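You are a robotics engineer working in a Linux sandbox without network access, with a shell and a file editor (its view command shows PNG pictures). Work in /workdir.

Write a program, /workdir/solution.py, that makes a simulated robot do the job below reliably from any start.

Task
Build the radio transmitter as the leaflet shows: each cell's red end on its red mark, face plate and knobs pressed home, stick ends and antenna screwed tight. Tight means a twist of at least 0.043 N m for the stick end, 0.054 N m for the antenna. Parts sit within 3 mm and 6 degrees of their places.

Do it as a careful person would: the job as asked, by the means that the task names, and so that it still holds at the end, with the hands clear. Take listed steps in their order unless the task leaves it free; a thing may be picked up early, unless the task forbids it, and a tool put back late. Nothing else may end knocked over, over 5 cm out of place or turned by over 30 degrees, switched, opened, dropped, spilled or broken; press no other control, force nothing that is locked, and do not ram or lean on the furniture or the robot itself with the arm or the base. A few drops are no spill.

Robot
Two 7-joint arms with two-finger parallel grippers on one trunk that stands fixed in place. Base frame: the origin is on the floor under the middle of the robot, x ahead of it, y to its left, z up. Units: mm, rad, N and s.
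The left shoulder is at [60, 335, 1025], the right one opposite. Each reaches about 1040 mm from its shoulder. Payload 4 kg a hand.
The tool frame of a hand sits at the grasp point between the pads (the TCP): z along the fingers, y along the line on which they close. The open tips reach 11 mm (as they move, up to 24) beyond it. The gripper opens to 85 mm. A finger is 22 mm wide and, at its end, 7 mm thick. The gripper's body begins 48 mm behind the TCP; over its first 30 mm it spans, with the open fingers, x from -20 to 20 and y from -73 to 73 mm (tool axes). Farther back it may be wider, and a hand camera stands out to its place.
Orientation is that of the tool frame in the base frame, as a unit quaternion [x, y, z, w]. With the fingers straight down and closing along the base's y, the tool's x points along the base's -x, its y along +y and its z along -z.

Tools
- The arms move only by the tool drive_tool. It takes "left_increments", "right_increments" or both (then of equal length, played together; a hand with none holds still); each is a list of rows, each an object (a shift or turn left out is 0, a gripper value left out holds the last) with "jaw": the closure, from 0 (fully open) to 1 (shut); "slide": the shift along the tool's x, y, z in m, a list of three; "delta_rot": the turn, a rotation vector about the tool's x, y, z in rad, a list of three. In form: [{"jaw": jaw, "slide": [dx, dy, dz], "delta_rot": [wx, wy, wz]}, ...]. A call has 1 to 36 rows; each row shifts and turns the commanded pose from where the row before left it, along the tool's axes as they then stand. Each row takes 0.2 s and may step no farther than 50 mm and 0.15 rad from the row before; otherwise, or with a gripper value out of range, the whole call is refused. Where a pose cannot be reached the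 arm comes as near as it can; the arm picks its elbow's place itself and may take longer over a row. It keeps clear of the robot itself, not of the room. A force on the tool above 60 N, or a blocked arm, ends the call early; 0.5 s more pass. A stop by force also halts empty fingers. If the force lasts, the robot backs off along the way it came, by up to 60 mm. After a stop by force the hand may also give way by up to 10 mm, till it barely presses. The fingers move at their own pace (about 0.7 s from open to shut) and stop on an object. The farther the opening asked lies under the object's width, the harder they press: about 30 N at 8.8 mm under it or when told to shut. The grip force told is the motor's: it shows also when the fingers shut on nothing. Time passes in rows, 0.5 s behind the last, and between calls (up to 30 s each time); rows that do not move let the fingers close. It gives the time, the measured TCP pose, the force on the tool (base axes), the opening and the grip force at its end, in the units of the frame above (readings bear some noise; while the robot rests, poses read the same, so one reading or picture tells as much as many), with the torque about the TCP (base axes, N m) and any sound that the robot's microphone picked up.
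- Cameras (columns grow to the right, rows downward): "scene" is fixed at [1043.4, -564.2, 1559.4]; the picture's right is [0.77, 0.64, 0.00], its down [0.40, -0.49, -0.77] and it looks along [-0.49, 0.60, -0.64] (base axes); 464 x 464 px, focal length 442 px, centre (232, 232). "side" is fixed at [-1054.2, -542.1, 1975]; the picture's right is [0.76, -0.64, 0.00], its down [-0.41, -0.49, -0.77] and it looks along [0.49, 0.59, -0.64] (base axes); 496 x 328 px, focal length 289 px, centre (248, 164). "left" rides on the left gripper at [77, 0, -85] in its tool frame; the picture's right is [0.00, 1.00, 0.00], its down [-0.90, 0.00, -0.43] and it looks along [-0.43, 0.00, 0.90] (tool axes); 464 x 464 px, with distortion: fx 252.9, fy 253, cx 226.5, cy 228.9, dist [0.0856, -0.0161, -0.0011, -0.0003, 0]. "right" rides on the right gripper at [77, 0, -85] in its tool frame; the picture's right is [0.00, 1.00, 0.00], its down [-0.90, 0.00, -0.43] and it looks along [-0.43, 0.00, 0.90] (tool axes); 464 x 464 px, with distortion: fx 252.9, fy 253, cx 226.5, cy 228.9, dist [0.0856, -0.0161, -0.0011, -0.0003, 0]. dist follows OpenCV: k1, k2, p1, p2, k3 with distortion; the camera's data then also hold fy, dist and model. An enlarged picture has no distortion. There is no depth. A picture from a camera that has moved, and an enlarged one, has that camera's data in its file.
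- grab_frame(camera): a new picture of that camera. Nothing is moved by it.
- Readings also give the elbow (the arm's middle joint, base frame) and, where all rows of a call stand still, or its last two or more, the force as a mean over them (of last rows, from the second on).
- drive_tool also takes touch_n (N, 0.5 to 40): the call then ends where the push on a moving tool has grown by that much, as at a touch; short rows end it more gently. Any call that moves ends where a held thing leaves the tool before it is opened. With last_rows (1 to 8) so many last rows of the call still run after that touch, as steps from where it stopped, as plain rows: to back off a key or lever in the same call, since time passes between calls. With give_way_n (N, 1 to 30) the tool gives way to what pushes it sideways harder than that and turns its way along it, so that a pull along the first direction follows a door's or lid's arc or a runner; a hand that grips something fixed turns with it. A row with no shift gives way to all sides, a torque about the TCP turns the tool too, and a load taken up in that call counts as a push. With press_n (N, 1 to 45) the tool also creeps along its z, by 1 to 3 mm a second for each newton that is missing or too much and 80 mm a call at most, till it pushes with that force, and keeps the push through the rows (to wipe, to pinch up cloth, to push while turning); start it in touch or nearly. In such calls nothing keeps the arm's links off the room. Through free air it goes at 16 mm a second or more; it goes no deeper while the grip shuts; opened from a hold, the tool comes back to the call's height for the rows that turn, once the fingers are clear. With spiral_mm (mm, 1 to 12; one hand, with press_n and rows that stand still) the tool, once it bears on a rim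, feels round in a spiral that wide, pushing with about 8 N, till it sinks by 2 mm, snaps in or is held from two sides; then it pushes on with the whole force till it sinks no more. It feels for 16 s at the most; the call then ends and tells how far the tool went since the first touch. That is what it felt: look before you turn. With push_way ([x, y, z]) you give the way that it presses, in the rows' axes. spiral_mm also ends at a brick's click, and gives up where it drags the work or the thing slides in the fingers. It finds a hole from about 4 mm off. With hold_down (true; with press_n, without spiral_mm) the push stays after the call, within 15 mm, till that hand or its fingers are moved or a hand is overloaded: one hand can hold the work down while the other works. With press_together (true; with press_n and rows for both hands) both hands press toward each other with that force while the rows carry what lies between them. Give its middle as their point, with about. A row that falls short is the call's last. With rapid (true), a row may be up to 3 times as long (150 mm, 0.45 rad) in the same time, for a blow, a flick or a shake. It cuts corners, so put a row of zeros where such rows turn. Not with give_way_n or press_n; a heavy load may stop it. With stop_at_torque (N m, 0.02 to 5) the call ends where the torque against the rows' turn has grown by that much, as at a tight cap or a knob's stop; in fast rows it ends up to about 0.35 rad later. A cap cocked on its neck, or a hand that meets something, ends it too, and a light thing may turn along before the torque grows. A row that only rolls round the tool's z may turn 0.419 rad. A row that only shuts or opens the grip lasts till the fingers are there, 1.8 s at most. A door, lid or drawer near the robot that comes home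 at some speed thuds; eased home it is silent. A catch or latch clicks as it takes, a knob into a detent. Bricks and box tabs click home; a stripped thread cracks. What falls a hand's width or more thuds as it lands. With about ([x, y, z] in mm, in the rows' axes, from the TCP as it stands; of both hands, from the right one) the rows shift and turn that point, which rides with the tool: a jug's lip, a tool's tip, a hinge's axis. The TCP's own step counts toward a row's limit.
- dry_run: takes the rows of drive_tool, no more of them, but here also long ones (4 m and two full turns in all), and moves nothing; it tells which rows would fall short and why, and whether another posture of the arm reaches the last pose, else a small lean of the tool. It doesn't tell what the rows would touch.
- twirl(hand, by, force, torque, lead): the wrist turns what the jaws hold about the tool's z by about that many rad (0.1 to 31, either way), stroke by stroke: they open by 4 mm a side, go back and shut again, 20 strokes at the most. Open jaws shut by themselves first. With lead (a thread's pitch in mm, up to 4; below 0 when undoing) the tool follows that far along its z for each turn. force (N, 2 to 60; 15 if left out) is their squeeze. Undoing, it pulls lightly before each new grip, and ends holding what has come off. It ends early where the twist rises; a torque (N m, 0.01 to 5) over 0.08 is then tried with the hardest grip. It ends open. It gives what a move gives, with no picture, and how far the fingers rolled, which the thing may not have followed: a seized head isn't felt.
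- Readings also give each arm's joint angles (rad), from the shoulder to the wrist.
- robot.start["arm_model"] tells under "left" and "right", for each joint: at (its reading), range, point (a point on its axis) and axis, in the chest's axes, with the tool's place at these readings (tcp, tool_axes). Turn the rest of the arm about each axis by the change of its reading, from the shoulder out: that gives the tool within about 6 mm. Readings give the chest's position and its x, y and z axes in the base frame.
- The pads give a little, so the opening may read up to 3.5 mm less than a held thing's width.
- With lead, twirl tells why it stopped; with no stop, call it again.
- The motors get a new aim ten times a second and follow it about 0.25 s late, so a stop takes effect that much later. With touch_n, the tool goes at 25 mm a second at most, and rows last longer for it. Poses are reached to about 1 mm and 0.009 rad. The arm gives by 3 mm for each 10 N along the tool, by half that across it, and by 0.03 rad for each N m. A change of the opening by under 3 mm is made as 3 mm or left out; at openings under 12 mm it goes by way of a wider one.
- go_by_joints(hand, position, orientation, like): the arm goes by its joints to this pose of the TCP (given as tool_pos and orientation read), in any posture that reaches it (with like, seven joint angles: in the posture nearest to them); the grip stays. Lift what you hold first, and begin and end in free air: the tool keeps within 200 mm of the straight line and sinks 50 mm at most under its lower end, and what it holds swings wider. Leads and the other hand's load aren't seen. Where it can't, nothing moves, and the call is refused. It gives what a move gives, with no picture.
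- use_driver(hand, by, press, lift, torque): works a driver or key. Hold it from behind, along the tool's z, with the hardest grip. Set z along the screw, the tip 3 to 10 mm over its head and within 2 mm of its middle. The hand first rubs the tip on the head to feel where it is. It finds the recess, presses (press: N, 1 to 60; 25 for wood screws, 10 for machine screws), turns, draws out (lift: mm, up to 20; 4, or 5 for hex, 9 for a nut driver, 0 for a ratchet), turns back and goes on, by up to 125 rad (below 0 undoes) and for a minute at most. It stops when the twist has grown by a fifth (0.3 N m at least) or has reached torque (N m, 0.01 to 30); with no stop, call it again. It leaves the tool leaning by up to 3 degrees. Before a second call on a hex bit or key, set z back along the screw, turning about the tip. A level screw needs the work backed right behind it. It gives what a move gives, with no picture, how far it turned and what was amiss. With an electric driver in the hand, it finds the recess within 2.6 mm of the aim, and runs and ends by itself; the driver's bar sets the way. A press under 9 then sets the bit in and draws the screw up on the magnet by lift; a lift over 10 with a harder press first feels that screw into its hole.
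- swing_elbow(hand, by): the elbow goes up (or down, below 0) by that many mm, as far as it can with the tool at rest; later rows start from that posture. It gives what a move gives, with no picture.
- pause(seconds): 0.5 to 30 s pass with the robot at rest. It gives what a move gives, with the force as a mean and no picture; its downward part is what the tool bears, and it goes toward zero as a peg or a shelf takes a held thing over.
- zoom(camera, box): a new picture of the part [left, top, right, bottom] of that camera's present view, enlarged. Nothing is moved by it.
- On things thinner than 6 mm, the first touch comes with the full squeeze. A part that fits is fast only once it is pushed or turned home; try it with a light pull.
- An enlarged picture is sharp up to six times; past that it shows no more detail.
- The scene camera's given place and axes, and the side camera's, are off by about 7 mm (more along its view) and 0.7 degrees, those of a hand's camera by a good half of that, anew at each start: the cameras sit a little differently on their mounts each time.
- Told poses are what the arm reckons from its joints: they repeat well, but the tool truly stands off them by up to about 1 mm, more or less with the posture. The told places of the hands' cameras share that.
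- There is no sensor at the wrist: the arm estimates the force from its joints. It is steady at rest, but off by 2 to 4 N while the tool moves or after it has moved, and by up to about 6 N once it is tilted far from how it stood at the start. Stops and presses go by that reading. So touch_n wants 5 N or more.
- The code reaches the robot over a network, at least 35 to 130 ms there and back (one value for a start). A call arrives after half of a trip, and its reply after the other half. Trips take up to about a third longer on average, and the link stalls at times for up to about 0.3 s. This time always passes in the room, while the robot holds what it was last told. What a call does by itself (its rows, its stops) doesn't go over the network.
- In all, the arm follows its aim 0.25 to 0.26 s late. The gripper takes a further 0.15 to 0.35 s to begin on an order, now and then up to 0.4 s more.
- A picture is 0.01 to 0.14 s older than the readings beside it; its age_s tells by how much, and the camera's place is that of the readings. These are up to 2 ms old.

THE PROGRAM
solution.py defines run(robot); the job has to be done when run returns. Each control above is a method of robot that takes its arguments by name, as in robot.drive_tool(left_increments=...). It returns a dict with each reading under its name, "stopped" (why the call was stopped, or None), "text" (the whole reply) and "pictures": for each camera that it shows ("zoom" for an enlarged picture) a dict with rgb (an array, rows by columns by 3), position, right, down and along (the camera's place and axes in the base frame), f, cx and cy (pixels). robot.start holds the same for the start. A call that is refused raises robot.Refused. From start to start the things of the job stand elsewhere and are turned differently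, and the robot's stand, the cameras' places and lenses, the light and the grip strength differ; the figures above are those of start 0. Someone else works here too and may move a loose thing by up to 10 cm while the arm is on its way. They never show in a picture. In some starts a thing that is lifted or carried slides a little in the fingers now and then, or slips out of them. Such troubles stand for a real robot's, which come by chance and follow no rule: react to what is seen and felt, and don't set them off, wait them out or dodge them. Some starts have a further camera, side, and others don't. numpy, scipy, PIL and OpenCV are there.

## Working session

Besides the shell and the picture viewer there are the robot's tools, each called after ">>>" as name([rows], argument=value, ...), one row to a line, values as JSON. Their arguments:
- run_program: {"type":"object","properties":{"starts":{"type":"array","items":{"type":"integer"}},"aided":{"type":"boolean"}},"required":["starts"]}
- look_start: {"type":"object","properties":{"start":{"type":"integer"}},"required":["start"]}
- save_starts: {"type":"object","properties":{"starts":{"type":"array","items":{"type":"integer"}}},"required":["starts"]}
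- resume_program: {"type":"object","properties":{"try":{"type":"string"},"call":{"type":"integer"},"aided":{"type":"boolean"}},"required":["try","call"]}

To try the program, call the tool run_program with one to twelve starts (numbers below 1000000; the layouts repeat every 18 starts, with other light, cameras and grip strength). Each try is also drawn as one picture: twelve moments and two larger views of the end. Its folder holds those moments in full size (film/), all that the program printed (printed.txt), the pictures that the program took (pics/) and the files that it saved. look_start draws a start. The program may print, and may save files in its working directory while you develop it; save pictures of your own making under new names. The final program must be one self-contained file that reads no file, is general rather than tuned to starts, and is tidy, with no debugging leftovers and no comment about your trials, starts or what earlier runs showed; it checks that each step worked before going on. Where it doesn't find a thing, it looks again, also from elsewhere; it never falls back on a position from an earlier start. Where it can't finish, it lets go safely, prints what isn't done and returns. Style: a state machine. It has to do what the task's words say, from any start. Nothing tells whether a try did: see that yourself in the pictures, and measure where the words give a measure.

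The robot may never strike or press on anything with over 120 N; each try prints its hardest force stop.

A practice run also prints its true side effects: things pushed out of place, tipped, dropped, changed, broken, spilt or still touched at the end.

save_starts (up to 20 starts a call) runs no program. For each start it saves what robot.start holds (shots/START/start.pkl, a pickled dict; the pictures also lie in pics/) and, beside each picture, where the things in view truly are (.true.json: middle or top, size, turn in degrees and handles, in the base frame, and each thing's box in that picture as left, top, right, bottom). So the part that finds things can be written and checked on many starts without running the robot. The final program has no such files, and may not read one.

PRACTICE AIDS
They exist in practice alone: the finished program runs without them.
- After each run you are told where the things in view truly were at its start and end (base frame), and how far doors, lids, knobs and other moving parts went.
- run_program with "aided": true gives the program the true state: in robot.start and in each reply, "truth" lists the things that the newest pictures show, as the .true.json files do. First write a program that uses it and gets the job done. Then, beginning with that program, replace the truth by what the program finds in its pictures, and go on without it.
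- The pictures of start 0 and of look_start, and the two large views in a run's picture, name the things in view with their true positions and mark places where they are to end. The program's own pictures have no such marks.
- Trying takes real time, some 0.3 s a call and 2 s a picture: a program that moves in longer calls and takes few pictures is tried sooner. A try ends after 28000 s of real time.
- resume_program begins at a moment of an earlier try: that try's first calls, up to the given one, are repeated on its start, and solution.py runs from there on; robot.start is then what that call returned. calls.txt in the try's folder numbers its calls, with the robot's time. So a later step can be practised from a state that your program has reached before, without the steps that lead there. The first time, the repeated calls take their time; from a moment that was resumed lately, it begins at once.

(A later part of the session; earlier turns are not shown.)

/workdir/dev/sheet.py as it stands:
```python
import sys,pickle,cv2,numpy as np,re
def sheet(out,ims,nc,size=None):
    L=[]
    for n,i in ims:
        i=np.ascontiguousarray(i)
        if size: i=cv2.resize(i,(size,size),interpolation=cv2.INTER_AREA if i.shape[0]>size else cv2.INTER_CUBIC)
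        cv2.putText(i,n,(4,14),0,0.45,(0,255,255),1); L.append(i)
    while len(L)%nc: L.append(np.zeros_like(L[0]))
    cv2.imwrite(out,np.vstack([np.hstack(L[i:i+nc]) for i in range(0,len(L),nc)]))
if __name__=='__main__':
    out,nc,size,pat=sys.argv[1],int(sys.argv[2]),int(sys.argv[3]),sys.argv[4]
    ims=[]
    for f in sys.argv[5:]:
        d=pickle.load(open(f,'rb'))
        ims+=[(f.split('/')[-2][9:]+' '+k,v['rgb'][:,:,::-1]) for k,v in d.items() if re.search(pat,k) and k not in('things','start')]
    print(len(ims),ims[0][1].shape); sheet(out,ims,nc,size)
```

```bash
cd /workdir; cat src/h_job.py
```

```text
# ---------------------------------------------------------------- the job

PATIENCE = 14  # moves and setbacks that one step may take
# spots of the board to look from, and whether to look into the case and off the board too
SURVEY_SPOTS = [((-125, y), False) for y in (220, 70, -80, -230)] \
    + [((x, side * y), True) for x, side in ((-50, 1), (-200, -1)) for y in (-290, -145, 0, 145, 290)]
SMALL_KINDS = (GIMBAL, ANTENNA, CELL, DISPLAY, RADIO, MENU_KNOB, STICK_END, TRIM_KNOB)


class State(Enum):
    CALIBRATE = auto()
    CHOOSE = auto()
    SURVEY = auto()
    INSPECT = auto()
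    PLAN = auto()
    PICK = auto()
    CARRY = auto()
    SET_DOWN = auto()
    INSERT = auto()
    PRESS = auto()
    SCREW = auto()
    TEST = auto()
    CHECK = auto()
    REVIEW = auto()
    RECOVER = auto()
    FINISH = auto()
    DONE = auto()


@dataclass(eq=False)
class Step:
    """A step of the leaflet: a kind of part, its seat in the case, and how far the work on it has come."""
    kind: Kind
    seat: np.ndarray
    thing: Thing = None
    turns: float = 0.0  # that are left to screw
    fastened: bool = False
    tries: int = 0

    @property
    def done(self):
        return self.thing is not None and self.thing.fitted


def deviation(thing, seat):
    """How far the thing stands beside and over its seat, and by how many degrees it is turned from it."""
    kind = thing.kind
    way = thing.middle - at(seat, kind.middle)
    if kind.turns == ROUND:
        angle = angle_between(thing.pose[:3, 2], seat[:3, 2])
    else:
        angle = min(np.degrees(norm(turn_of(inv(pose) @ thing.pose))) for pose in variants(kind, seat))
    return norm(way[:2]), way[2], angle


def frame_size(kind):
    """The side of a picture that shows this kind with some room round it."""
    return 1.3 * kind.size + 45


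class Job:
    def __init__(self, robot):
        self.robot, self.crew = robot, Crew(robot)
        self.steps, self.step, self.move, self.target = [], Step(None, None), None, None
        self.failures = []
        self.reviewed = False

    @property
    def bench(self):
        return self.crew.bench

    @property
    def seat(self):
        return self.bench.case @ self.step.seat

    def planner(self, thing):
        return Planner(self.crew.arms, self.bench, thing)

    def run(self):
        state = State.CALIBRATE
        while state is not State.DONE:
            try:
                state = getattr(self, state.name.lower())()
            except (Setback, ValueError, self.robot.Refused) as setback:
                print(f'{state.name.lower()}: {setback}')
                self.step.tries += 1
                state = State.RECOVER if self.step.tries <= PATIENCE else State.FINISH

    # ------------------------------------------------------------ finding out

    def calibrate(self):
        views = self.crew.calibrate()
        self.steps = [Step(kind, seat) for kind, seat in leaflet(red_ends(views, self.bench.case))]
        return State.CHOOSE

    def choose(self):
        step = next((step for step in self.steps if not step.done), None)
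        if not self.reviewed and (step is None or step.kind is PLATE):
            return State.REVIEW
        if step is None:
            return State.FINISH
        if step is not self.step:
            self.step, self.failures = step, []
        if step.thing not in self.bench.things:
            loose = [thing for thing in self.bench.things if thing.kind is step.kind and not thing.fitted]
            if not loose:
                return State.SURVEY
            step.thing = min(loose, key=lambda thing: norm(thing.middle - self.seat[:3, 3]))
        return State.INSPECT

    def missing(self, kind):
        return sum(step.kind is kind for step in self.steps) > sum(thing.kind is kind for thing in self.bench.things)

    def lose(self, thing):
        """The thing is not where it was, so nothing is known any more of those that lie loose."""
        self.bench.things = [other for other in self.bench.things if other.fitted]
        raise Setback(f'the {thing.kind.name} is not where it was')

    def survey(self):
        for spot, thorough in SURVEY_SPOTS:
            if any(self.missing(step.kind) for step in self.steps):
                view = self.crew.overview(spot)
                if self.missing(PLATE):
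                    self.find_plate(view)
                for kind in SMALL_KINDS:
                    for point in self.bench.leads(view, kind, thorough):
                        if self.missing(kind):
                            self.follow_lead(view.arm, kind, point)
        if not any(thing.kind is self.step.kind and not thing.fitted for thing in self.bench.things):
            self.step.tries += 3
            raise Setback(f'the {self.step.kind.name} is not to be seen')
        return State.CHOOSE

    def find_plate(self, view):
        score, pose = max((search(view, PLATE.outlines[1:], self.bench.case[2, 3] + height) for height in range(-12, 49, 12)),
                          key=lambda found: found[0])
        if score > FOUND:
            self.bench.things.append(Thing(PLATE, fit([view], PLATE.outlines, pose, (3, 3, 3, 2, 2, 3))[0]))

    def follow_lead(self, arm, kind, point):
        view = arm.picture(point, frame_size(kind))
        score, thing = self.bench.recognise([view], kind, point, self.bench.floor())[0]
        whole = view.shows(moved(inv(view.camera) @ thing.pose, kind.points)).mean() > 0.9
        if score > SURE and whole and all(norm(thing.middle - other.middle) > 10 for other in self.bench.things):
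            self.bench.things.append(thing)

    def inspect(self):
        """Finds just how the part lies, from two sides, and from more while it may be the other way round."""
        thing, crew = self.step.thing, self.crew
        kind, point, floor = thing.kind, thing.middle, self.bench.floor(thing)
        size = frame_size(kind)
        first = crew.look(point, slanted(14), size)
        if first is None:
            self.lose(thing)
        others = np.vstack([slanted(14), slanted(28)])
        others = others[angle_between(others, point - first.camera[:3, 3]) > 25]
        views = [view for view in (first, crew.look(point, others, size, arms=[first.arm])) if view]
        ways = self.bench.weigh(views, thing, floor)
        if ways[0][0] < 0.9:
            ways = max(ways, self.bench.recognise(views, kind, point, floor), key=lambda found: found[0][0])
        if ways[0][0] < SURE:
            self.lose(thing)
        for facing in [way.pose[:3, :3] @ kind.mark.facing for _, way in ways if kind.mark]:
            if len(ways) > 1 and abs(facing[2]) < 0.7:
                directions = np.vstack([slanted(45, 16), slanted(58, 16)])
                view = crew.look(point, directions[unit(directions) @ facing < -0.6], size, 210, [first.arm])
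                views += [view] * bool(view)
                ways = self.bench.weigh(views, ways[0][1], floor)
        thing.pose = ways[0][1].pose
        return State.PLAN

    def plan(self):
        step = self.step
        kind, (beside, over, angle) = step.kind, deviation(step.thing, self.seat)
        if beside < 2.5 and angle < 5 and over < 2.5 and (step.fastened or kind.fastening == 'set'):
            return self.accept()
        step.tries += 1
        if step.tries > PATIENCE:
            return State.FINISH
        if beside < 2.5 and angle < 5 and over < kind.spare + 0.5 * kind.entry and kind.fastening != 'set':
            return State[kind.fastening.upper()]
        self.move = next_move(self.crew.arms, self.bench, step.thing, self.seat, self.failures)
        return State.PICK

    def locate_case(self, view):
        """Follows the case, which may slide a little in its nest; the fitted plate stands for it."""
        crew, bench = self.crew, self.bench
        plate = next((thing for thing in bench.things if thing.kind is PLATE and thing.fitted), None)
        outlines, base = (PLATE.outlines, plate.pose) if plate else (CASE, bench.case)
        load = crew.load and Thing(crew.load.kind, view.tool @ crew.hold)
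        heights = widened(bench.heights([thing for thing in bench.things if thing is not crew.load]), 2)
        pose, support = fit([view], outlines, base, IN_NEST, shows=bench.sight(heights, load))
        if support > 0.45:
            bench.move_case(pose @ inv(base))

    def locate_load(self, view):
        """Finds how the thing sits in the fingers, in which it may have slid or turned."""
        crew = self.crew
        kind, middle = crew.load.kind, at(crew.hold, crew.load.kind.middle)

        def attempt(x, z, turn):
            guess = view.tool @ shift(x, 0, z) @ about(middle, spin(Y, turn)) @ crew.hold
            return fit([view], kind.outlines, guess, IN_HAND, axes=view.tool, shows=lambda _, local: view.shows(local, True))

        pose, support = attempt(0, 0, 0)
        if support < SURE:
            others = (attempt(*slip) for slip in product((-5, 0, 5), (0, 5), (-12, 0, 12)))
            pose, support = max((pose, support + 0.1), *others, key=lambda found: found[1])
        if support < 0.5:
            raise Setback(f'the {kind.name} does not sit in the fingers as it should')
        crew.hold = inv(view.tool) @ pose

    # ------------------------------------------------------------ handling

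    def pick(self):
        move, crew = self.move, self.crew
        arm, thing, kind = move.arm, move.thing, move.thing.kind
        self.target = inv(self.bench.case) @ move.put @ inv(move.take) @ thing.pose
        if kind is PLATE:
            crew.stand_off(arm, move.put, 80)
            self.locate_case(arm.picture(self.seat[:3, 3], 230))
        crew.stand_off(arm, move.take, 45)
        pose, support = fit([arm.picture(thing.middle, frame_size(kind))], kind.outlines, thing.pose, NEARBY,
                            shows=self.bench.sight(self.bench.floor(thing)))
        if support < 0.5:
            self.failures.append(move.take)
            self.lose(thing)
        move.take, thing.pose = pose @ inv(thing.pose) @ move.take, pose
        hover, opening = self.planner(thing).hover(pose, move.take, move.width), move.width + 2 * move.gap
        crew.travel(arm, hover, opening)
        arm.go(move.take, 4, touch_n=7)
        if arm.pose[2, 3] < move.take[2, 3] + 3.5:
            arm.grip(0)
        if not arm.holds(move.width) or arm.width > opening - 2:
            self.failures.append(move.take)
            arm.follow([opening + 3] + line(arm.aim, hover))
            raise Setback(f'the fingers did not close on the {kind.name}')
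        error = (inv(arm.pose) @ move.take)[:3, 3]
        crew.load, crew.hold = thing, shift(error * [1, 0, 1]) @ inv(move.take) @ pose
        self.step.fastened = False
        arm.go(hover, 12)
        return State.CARRY

    def put_pose(self):
        """The tool pose that brings the held thing to where it is meant to go."""
        return self.bench.case @ self.target @ inv(self.crew.hold)

    def carry(self):
        """Takes the thing over its place, and corrects for what the camera shows there."""
        move, crew = self.move, self.crew
        arm, kind, planner = move.arm, move.thing.kind, self.planner(move.thing)

        def hover():
            return planner.hover(self.bench.case @ self.target, self.put_pose(), move.width)

        crew.travel(arm, hover())
        for _ in range(4):
            view = arm.picture(at(arm.pose @ crew.hold, kind.middle), max(frame_size(kind), 125))
            self.locate_load(view)
            if move.to_seat and kind is not PLATE:
                self.locate_case(view)
            cost, rise = planner.costs(self.bench.case @ self.target, self.put_pose()[None], move.width, 1, kind.drop + 1.5)
            if not np.isfinite(cost[crew.arms.index(arm), 0]):
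                raise Setback(f'the {kind.name} has slid too far in the fingers')
            change = inv(arm.pose) @ hover()
            arm.go(hover(), 15)
            if norm(change[:3, 3]) < 3.5 and norm(turn_of(change)) < 0.06:
                break
        move.rise = rise[0]
        return State.INSERT if move.to_seat else State.SET_DOWN

    def let_go(self, gap):
        crew, move = self.crew, self.move
        arm, thing = move.arm, move.thing
        thing.pose, crew.load = arm.pose @ crew.hold, None
        arm.grip(move.width + 2 * gap)
        arm.go(self.planner(thing).hover(thing.pose, arm.aim, move.width), 15)

    def lower(self, tool):
        """Sets the held thing down by feel, at about this tool pose."""
        self.move.arm.go(shift(0, 0, 10) @ tool, 4, touch_n=7) or self.move.arm.go(shift(0, 0, -1) @ tool, 1.5, touch_n=5)
        self.let_go(self.move.gap)

    def set_down(self):
        self.lower(self.put_pose())
        self.failures = []
        return State.INSPECT

    def insert(self):
        move, arm, kind = self.move, self.move.arm, self.step.kind
        level = shift(0, 0, kind.spare) @ self.put_pose()
        arm.heard, self.reviewed = '', False

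        def entered():
            return 'snap' in arm.heard or arm.pose[2, 3] - level[2, 3] < max(0.55 * kind.entry, move.rise + 1.5)

        arm.settle(shift(0, 0, kind.entry + 4) @ level)
        arm.go(shift(0, 0, move.rise - 1) @ level, 1.5, touch_n=6)
        if not entered():
            arm.press(12, spiral_mm=4)
        if not arm.holds(move.width):
            raise Setback(f'the {kind.name} has left the fingers')
        if not entered():
            self.failures.append(move.take)
            arm.go(shift(0, 0, 15) @ arm.aim, 8)
            raise Setback(f'the {kind.name} does not go in')
        self.step.turns = kind.thread[0]
        self.step.fastened = kind.fastening == 'set' or (kind.fastening == 'press' and arm.snaps_under(16, 22))
        self.let_go(RELEASE_GAP)
        return State.CHECK if self.step.fastened else State[kind.fastening.upper()]

    def press(self):
        """Presses the part home with the shut finger tips."""
        step = self.step
        arm, tool = self.planner(step.thing).push(self.seat)
        self.crew.travel(arm, shift(0, 0, 16) @ tool, 10)
        arm.grip(0)
        arm.heard = ''
        arm.go(shift(0, 0, -5) @ tool, 2, touch_n=6)
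        step.fastened = arm.snaps_under(26, 36) or abs(arm.pose[2, 3] - tool[2, 3]) < 1.5
        arm.go(shift(0, 0, 25) @ tool, 10)
        if not step.fastened:
            raise Setback(f'the {step.kind.name} does not snap in')
        return State.CHECK

    def screw(self):
        """Turns the part down its thread and somewhat farther; once it is tight, the pads slip on it."""
        arm, tool, angle = self.planner(self.step.thing).stroke(self.seat)
        self.turn(arm, tool, angle, int(np.ceil((self.step.turns + 0.5) * 360 / angle)))
        return State.TEST

    def turn(self, arm, tool, angle, count):
        """Makes so many clockwise strokes from this tool pose; the first ones press the part onto its thread."""
        step, bench, kind = self.step, self.bench, self.step.kind
        pitch, width = kind.thread[1], kind.widths[1]
        hover = self.planner(step.thing).hover(shift(0, 0, kind.spare) @ self.seat, tool, width)
        tool = inv(self.seat) @ tool
        self.crew.travel(arm, hover, width + 8)
        self.locate_case(arm.picture(step.thing.middle, 150))
        for stroke in range(count):
            arc = [self.seat @ shift(0, 0, step.turns * pitch) @ spin(Z, -turn) @ tool
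                   for turn in np.linspace(0, angle, int(angle / 8) + 2)]
            if stroke == 0 and arm.go(arc[0], 3, touch_n=7) and arm.pose[2, 3] > arc[0][2, 3] + 3:
                raise Setback(f'the fingers do not get round the {kind.name}')
            if stroke < 3 and step.turns:
                arm.follow([arc[0], 0])
                arm.press(4, arc[1:])
            else:
                arm.follow([arc[0], 0] + arc[1:])
            gripped = arm.holds(width)
            arm.follow([width + 8] + arc[-2::-1])
            if not gripped:
                raise Setback(f'the {kind.name} is not between the fingers')
            step.turns = max(step.turns - angle / 360, 0)
        arm.go(hover, 15)

    def test(self):
        """The part is tight if its flutes stay where they are through a stroke that would put them out of step."""
        step, crew, kind = self.step, self.crew, self.step.kind
        step.thing.pose = self.seat
        arm, tool, angle = self.planner(step.thing).stroke(self.seat)
        pitch, point = 360 / kind.flutes[0], at(self.seat, [0, 0, 10])
        viewpoint = crew.viewpoint(point, np.vstack([slanted(45, 12), slanted(55, 12)]), 190, [arm])
        if viewpoint is None:
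            raise Setback(f'the {kind.name} cannot be seen from the side')

        def pattern():
            crew.travel(*viewpoint, OPEN)
            return flute_pattern(arm.picture(point, 70), kind, self.seat)

        before = pattern()
        self.turn(arm, tool, (np.floor(angle / pitch - 0.5) + 0.5) * pitch, 1)
        step.fastened = pattern() @ before > 0.3
        if not step.fastened:
            step.turns = 1.0
            raise Setback(f'the {kind.name} is not tight yet')
        return State.CHECK

    # ------------------------------------------------------------ making sure

    def seated(self, view, step):
        """Whether the picture shows the step's part in its seat, the right way round."""
        seat = self.bench.case @ step.seat
        pose, support = fit([view], step.kind.outlines, seat, IN_SEAT, (2, 1.5, 1, 0.7),
                            shows=self.bench.sight(self.bench.floor(step.thing)))
        found = Thing(step.kind, pose)
        beside, over, angle = deviation(found, seat)
        return support > 0.6 and np.hypot(beside, over) < 2.5 and angle < 5 and mark_evidence([view], found) >= 0

    def accept(self):
        self.step.thing.pose, self.step.thing.fitted = self.seat, True
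        return State.CHOOSE

    def check(self):
        kind = self.step.kind
        self.step.thing.pose = self.seat
        view = self.crew.look(self.step.thing.middle, slanted(25), frame_size(kind), 210, [self.crew.busy])
        if view is None or not self.seated(view, self.step):
            raise Setback(f'the {kind.name} does not seem to be in its place')
        return self.accept()

    def review(self):
        """Looks over the inner parts before the plate hides them, and over the outer ones at the end."""
        self.reviewed = True
        plate = next(i for i, step in enumerate(self.steps) if step.kind is PLATE)
        view = self.crew.look(at(self.bench.case, [0, 0, 25]), slanted(12), 240, 300)
        if view:
            self.locate_case(view)
            steps = self.steps[plate:] if self.steps[plate].done else self.steps[:plate]
            for step in [step for step in steps if not self.seated(view, step)]:
                step.thing.fitted = False
        return State.CHOOSE

    def recover(self):
        """Puts back what the hand still holds, and takes the step up again."""
        crew, move = self.crew, self.move
        if crew.load:
            move.arm.grip(0)
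            if not move.arm.holds(move.width):
                crew.load = None
                self.lose(move.thing)
            crew.travel(move.arm, self.planner(move.thing).hover(move.thing.pose, move.take, move.width))
            self.lower(move.take)
        return State.CHOOSE if self.steps else State.CALIBRATE

    def finish(self):
        """Lets go of all, clears the hands away, and tells what is not done."""
        crew = self.crew
        for action in (self.recover, crew.put_down, crew.withdraw):
            try:
                action()
            except (Setback, ValueError, self.robot.Refused) as setback:
                print(f'finish: {setback}')
        undone = [step.kind.name for step in self.steps if not step.done] if self.steps else ['all parts']
        print('Not fitted: ' + ', '.join(undone) if undone else 'The transmitter is built.')
        return State.DONE


def run(robot):
    Job(robot).run()
```

```bash
cd /workdir; cat dev/wrap.py; cat dev/replay.py; ls runs runs/020_start0; nproc; free -g
```

```text
# ================= dev only
import pickle, time, traceback
np.set_printoptions(precision=1, suppress=True, linewidth=220)
class Dev:
    log=None; time=0; truth=[]; hook=None; calls=0; replay=False
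def L(*a):
    print(*a, file=Dev.log, flush=True)
def D(p): return '%s y%.1f t%.1f'%(p[:3,3],np.degrees(np.arctan2(p[1,0],p[0,0])),angle_between(p[:3,2],Z))
def TR(kind,point):
    c=[t for t in Dev.truth or [] if kind.name in t['name']]
    if not c: return ''
    t=min(c,key=lambda t:norm(t['centre']-point)); return 'TRUE d%s y%.0f t%.0f'%(point-t['centre'],t['yaw'],t['tilt'])
class Recorder:
    def __init__(s,robot):
        s.r=robot; s.Refused=robot.Refused; s.start=robot.start; s.f=None if Dev.replay else open('rec.pkl','wb')
        if s.f: pickle.dump(dict(robot.start),s.f)
    def __getattr__(s,name):
        def call(**kw):
            Dev.calls+=1
            try: r=getattr(s.r,name)(**kw)
            except s.Refused as e:
                if s.f: pickle.dump((name,str(e)),s.f); s.f.flush()
                raise
            if s.f:
                q=dict(r); q['pictures']={k:dict(p,rgb=cv2.imencode('.png',p['rgb'])[1]) for k,p in (r.get('pictures') or {}).items()}
                pickle.dump((name,q),s.f); s.f.flush()
            Dev.time=r.get('time',Dev.time)
            if r.get('truth'): Dev.truth=r['truth']
            Dev.last=r
            return r
        return call
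def wrap(owner,name,after):
    f=owner[name] if isinstance(owner,dict) else getattr(owner,name)
    def g(*a,**k):
        r=f(*a,**k); after(r,*a,**k); return r
    if isinstance(owner,dict): owner[name]=g
    else: setattr(owner,name,g)
def state_logger(name):
    f=getattr(Job,name)
    def g(s):
        L('%s #%d t%.0f %s'%(name.upper(),Dev.calls,Dev.time,s.step.kind.name if s.step.kind else ''))
        try: return f(s)
        except Setback as e: L('  SETBACK',e); raise
        except Exception as e: L('  ERROR',traceback.format_exc()); raise
    setattr(Job,name,g)
for _s in State:
    if _s is not State.DONE: state_logger(_s.name.lower())
_follow=Arm.follow
def follow(s,steps,**o):
    goal=([p for p in steps if np.ndim(p)] or [s.aim])[-1]; h=s.heard
    try: return _follow(s,steps,**o)
    finally:
        r=Dev.last; ex=[l for l in r['text'].split('\n') if l and not l.startswith(('left_','right_','time','chest','left joints','right joints'))]
        L('    .%s n%d %s e%s a%.1f F%s w%.1f %s %s'%(s.side[0],len(steps),s.pose[:3,3],(s.pose-goal)[:3,3],np.degrees(norm(turn_of(inv(goal)@s.pose))),np.array(r.get(s.side+'_ft_force')),s.width,' '.join('%s=%s'%(k[:5],v) for k,v in o.items() if k!='push_way'),' | '.join(e[:70] if 'commanded pose now' in e else e[:200] for e in ex)))
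Arm.follow=follow
wrap(Arm,'jump',lambda r,s,g:L('    .%s JUMP %s'%(s.side[0],s.pose[:3,3])))
G=globals()
def after_fit(r,views,outlines,pose,spread,*a,**k):
    import sys
    who=sys._getframe(2).f_code.co_name
    if who in('pick','locate_case','seated','attempt','flute_pattern','find_plate'):
        c=np.vstack([o.points for o in outlines]).mean(0); kind=[q for q in SMALL_KINDS+(PLATE,) if q.outlines is outlines]
        L('   fit %s %s sup %.2f d%s r%s'%(who,kind[0].name if kind else 'case',r[1],at(r[0],c)-at(pose,c),np.degrees(turn_of(r[0]@inv(pose)))),TR(kind[0],at(r[0],kind[0].middle)) if kind else '')
        if Dev.hook: Dev.hook(who,views,outlines,r[0],k.get('shows',View.shows),r[1])
wrap(G,'fit',after_fit)
def after_ways(r,s,views,kind,*a):
    kind=getattr(kind,'kind',kind)
    L('   ways',kind.name,len(views),' ; '.join('%.2f %s'%(sc,D(shift(t.middle)@frame(t.pose[:3,:3],0))) for sc,t in r),TR(kind,r[0][1].middle))
    if Dev.hook: Dev.hook('ways',views,kind.outlines,r[0][1].pose,View.shows,r[0][0])
wrap(Bench,'weigh',after_ways)
wrap(G,'next_move',lambda m,*a:L('   move %s %s w%d gap%.1f c%.1f seat=%s lean %.0f>%.0f take%s put%s'%(m.thing.kind.name,m.arm.side,m.width,m.gap,m.cost,m.to_seat,angle_between(m.take[:3,2],-Z),angle_between(m.put[:3,2],-Z),m.take[:3,3],m.put[:3,3])))
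wrap(G,'fit_mount_and_case',lambda r,arm,f,v,g:L('   mount',arm.side,len(v),(inv(arm.told_mount)@arm.mount)[:3,3],np.degrees(turn_of(inv(arm.told_mount)@arm.mount)),'case',D(r),'bal',1/arm.balance))
wrap(G,'red_ends',lambda r,*a:L('   red',r))
def after_pattern(r,*a):
    L('   pattern corr %.2f peak %d'%(r@getattr(Dev,'pat',r),round(abs(np.fft.rfft(r,2000))[20:].argmax()*2*np.pi/2000/(1.8/99)+20*2*np.pi/2000/(1.8/99)))); Dev.pat=r
wrap(G,'flute_pattern',after_pattern)
_run=run
def run(robot):
    Dev.log=Dev.log or open('log.txt','w'); t0=time.time()
    try: _run(Recorder(robot))
    finally: L('END t%.0f calls %d real %.0f cpu %.0f'%(Dev.time,Dev.calls,time.time()-t0,time.process_time()))
import sys,pickle,glob,os,re,io
sys.path.insert(0,'/workdir/dev')
from sheet import sheet
class Done(BaseException): pass
class Fake:
    class Refused(Exception): pass
    def __init__(s,run,upto=1e9):
        s.f=open(run+'/rec.pkl','rb'); s.start=pickle.load(s.f); s.n=0; s.upto=upto
    def __getattr__(s,name):
        def call(**kw):
            s.n+=1
            try: n,r=pickle.load(s.f)
            except EOFError: raise Done('end')
            if n!=name or s.n>s.upto: raise Done('diverged at %d: %s vs %s'%(s.n,name,n))
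            if isinstance(r,str): raise s.Refused(r)
            r['pictures']={k:dict(p,rgb=cv2.imdecode(p['rgb'],1)) for k,p in r['pictures'].items()}
            return r
        return call
def show(v,outlines=(),pose=None,shows=None,k=1.5):
    im=cv2.resize(np.ascontiguousarray((255*(v.rgb/255)**0.8).astype(np.uint8)[:,:,::-1]),None,fx=k,fy=k,interpolation=cv2.INTER_CUBIC)
    if outlines:
        for _,P,px,n in trace(v,outlines,inv(v.camera)@pose,shows or View.shows):
            for p in px: cv2.circle(im,tuple(((p+0.5)*k*16-8).astype(int).tolist()),18,(0,255,255),-1,cv2.LINE_AA,4)
    return im
def load_program(run,current):
    fs=sorted(glob.glob('/workdir/src/*.py'))+['/workdir/dev/wrap.py'] if current else [run+'/solution.py']
    for f in fs: exec(compile(open(f).read(),f,'exec'),globals())
def replay(run_dir,upto=1e9,log=None):
    Dev.replay=True; Dev.log=log or io.StringIO(); Dev.calls=0
    try: globals()['run'](Fake(run_dir,upto))
    except Done as e: print(e)
if __name__=='__main__':
    # replay.py RUN pattern lo hi [cur] : overlay sheet of the fits between two calls
    rd=glob.glob('/workdir/runs/'+sys.argv[1])[0]; pat,lo,hi=sys.argv[2],int(sys.argv[3]),int(sys.argv[4])
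    load_program(rd,len(sys.argv)>5); ims={}
    def hook(who,views,outlines,pose,shows,sup):
        if re.search(pat,who) and lo<=Dev.calls<=hi:
            for i,v in enumerate(views):
                key=(who,id(v.rgb) if who=='ways' else Dev.calls,i,id(outlines))
                if key not in ims or who=='ways' or sup>ims[key][2]: ims[key]=('%d %s %.2f'%(Dev.calls,who,sup),show(v,outlines,pose,shows),sup,v)
    Dev.hook=hook; replay(rd,hi,open('/workdir/v/replay.txt','w'))
    ims=[v[:2] for v in ims.values()]; n=len(ims); nc=2 if n<=4 else 3 if n<=9 else 4 if n<=16 else 5 if n<=25 else 6
    print(n); sheet('/workdir/v/a.png',ims,min(nc,n),min(696,1500//nc))
runs:
002_start0
003_start0
004_start0
004_start10
004_start13
004_start7
005_start0
006_start0
007_start0
008_start0
009_start0
010_start0
011_start0
012_start0
013_start0
014_start0
015_start0
016_start0
017_start12
017_start7
018_start20
018_start21
018_start23
018_start24
018_start26
018_start27
018_start29
018_start31
019_start5
020_start0
021_start0

runs/020_start0:
calls.txt
film
film.png
log.txt
pics
printed.txt
rec.pkl
solution.py
2
               total        used        free      shared  buff/cache   available
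Mem:               3           0           3           0           0           3
Swap:              0           0           0
```

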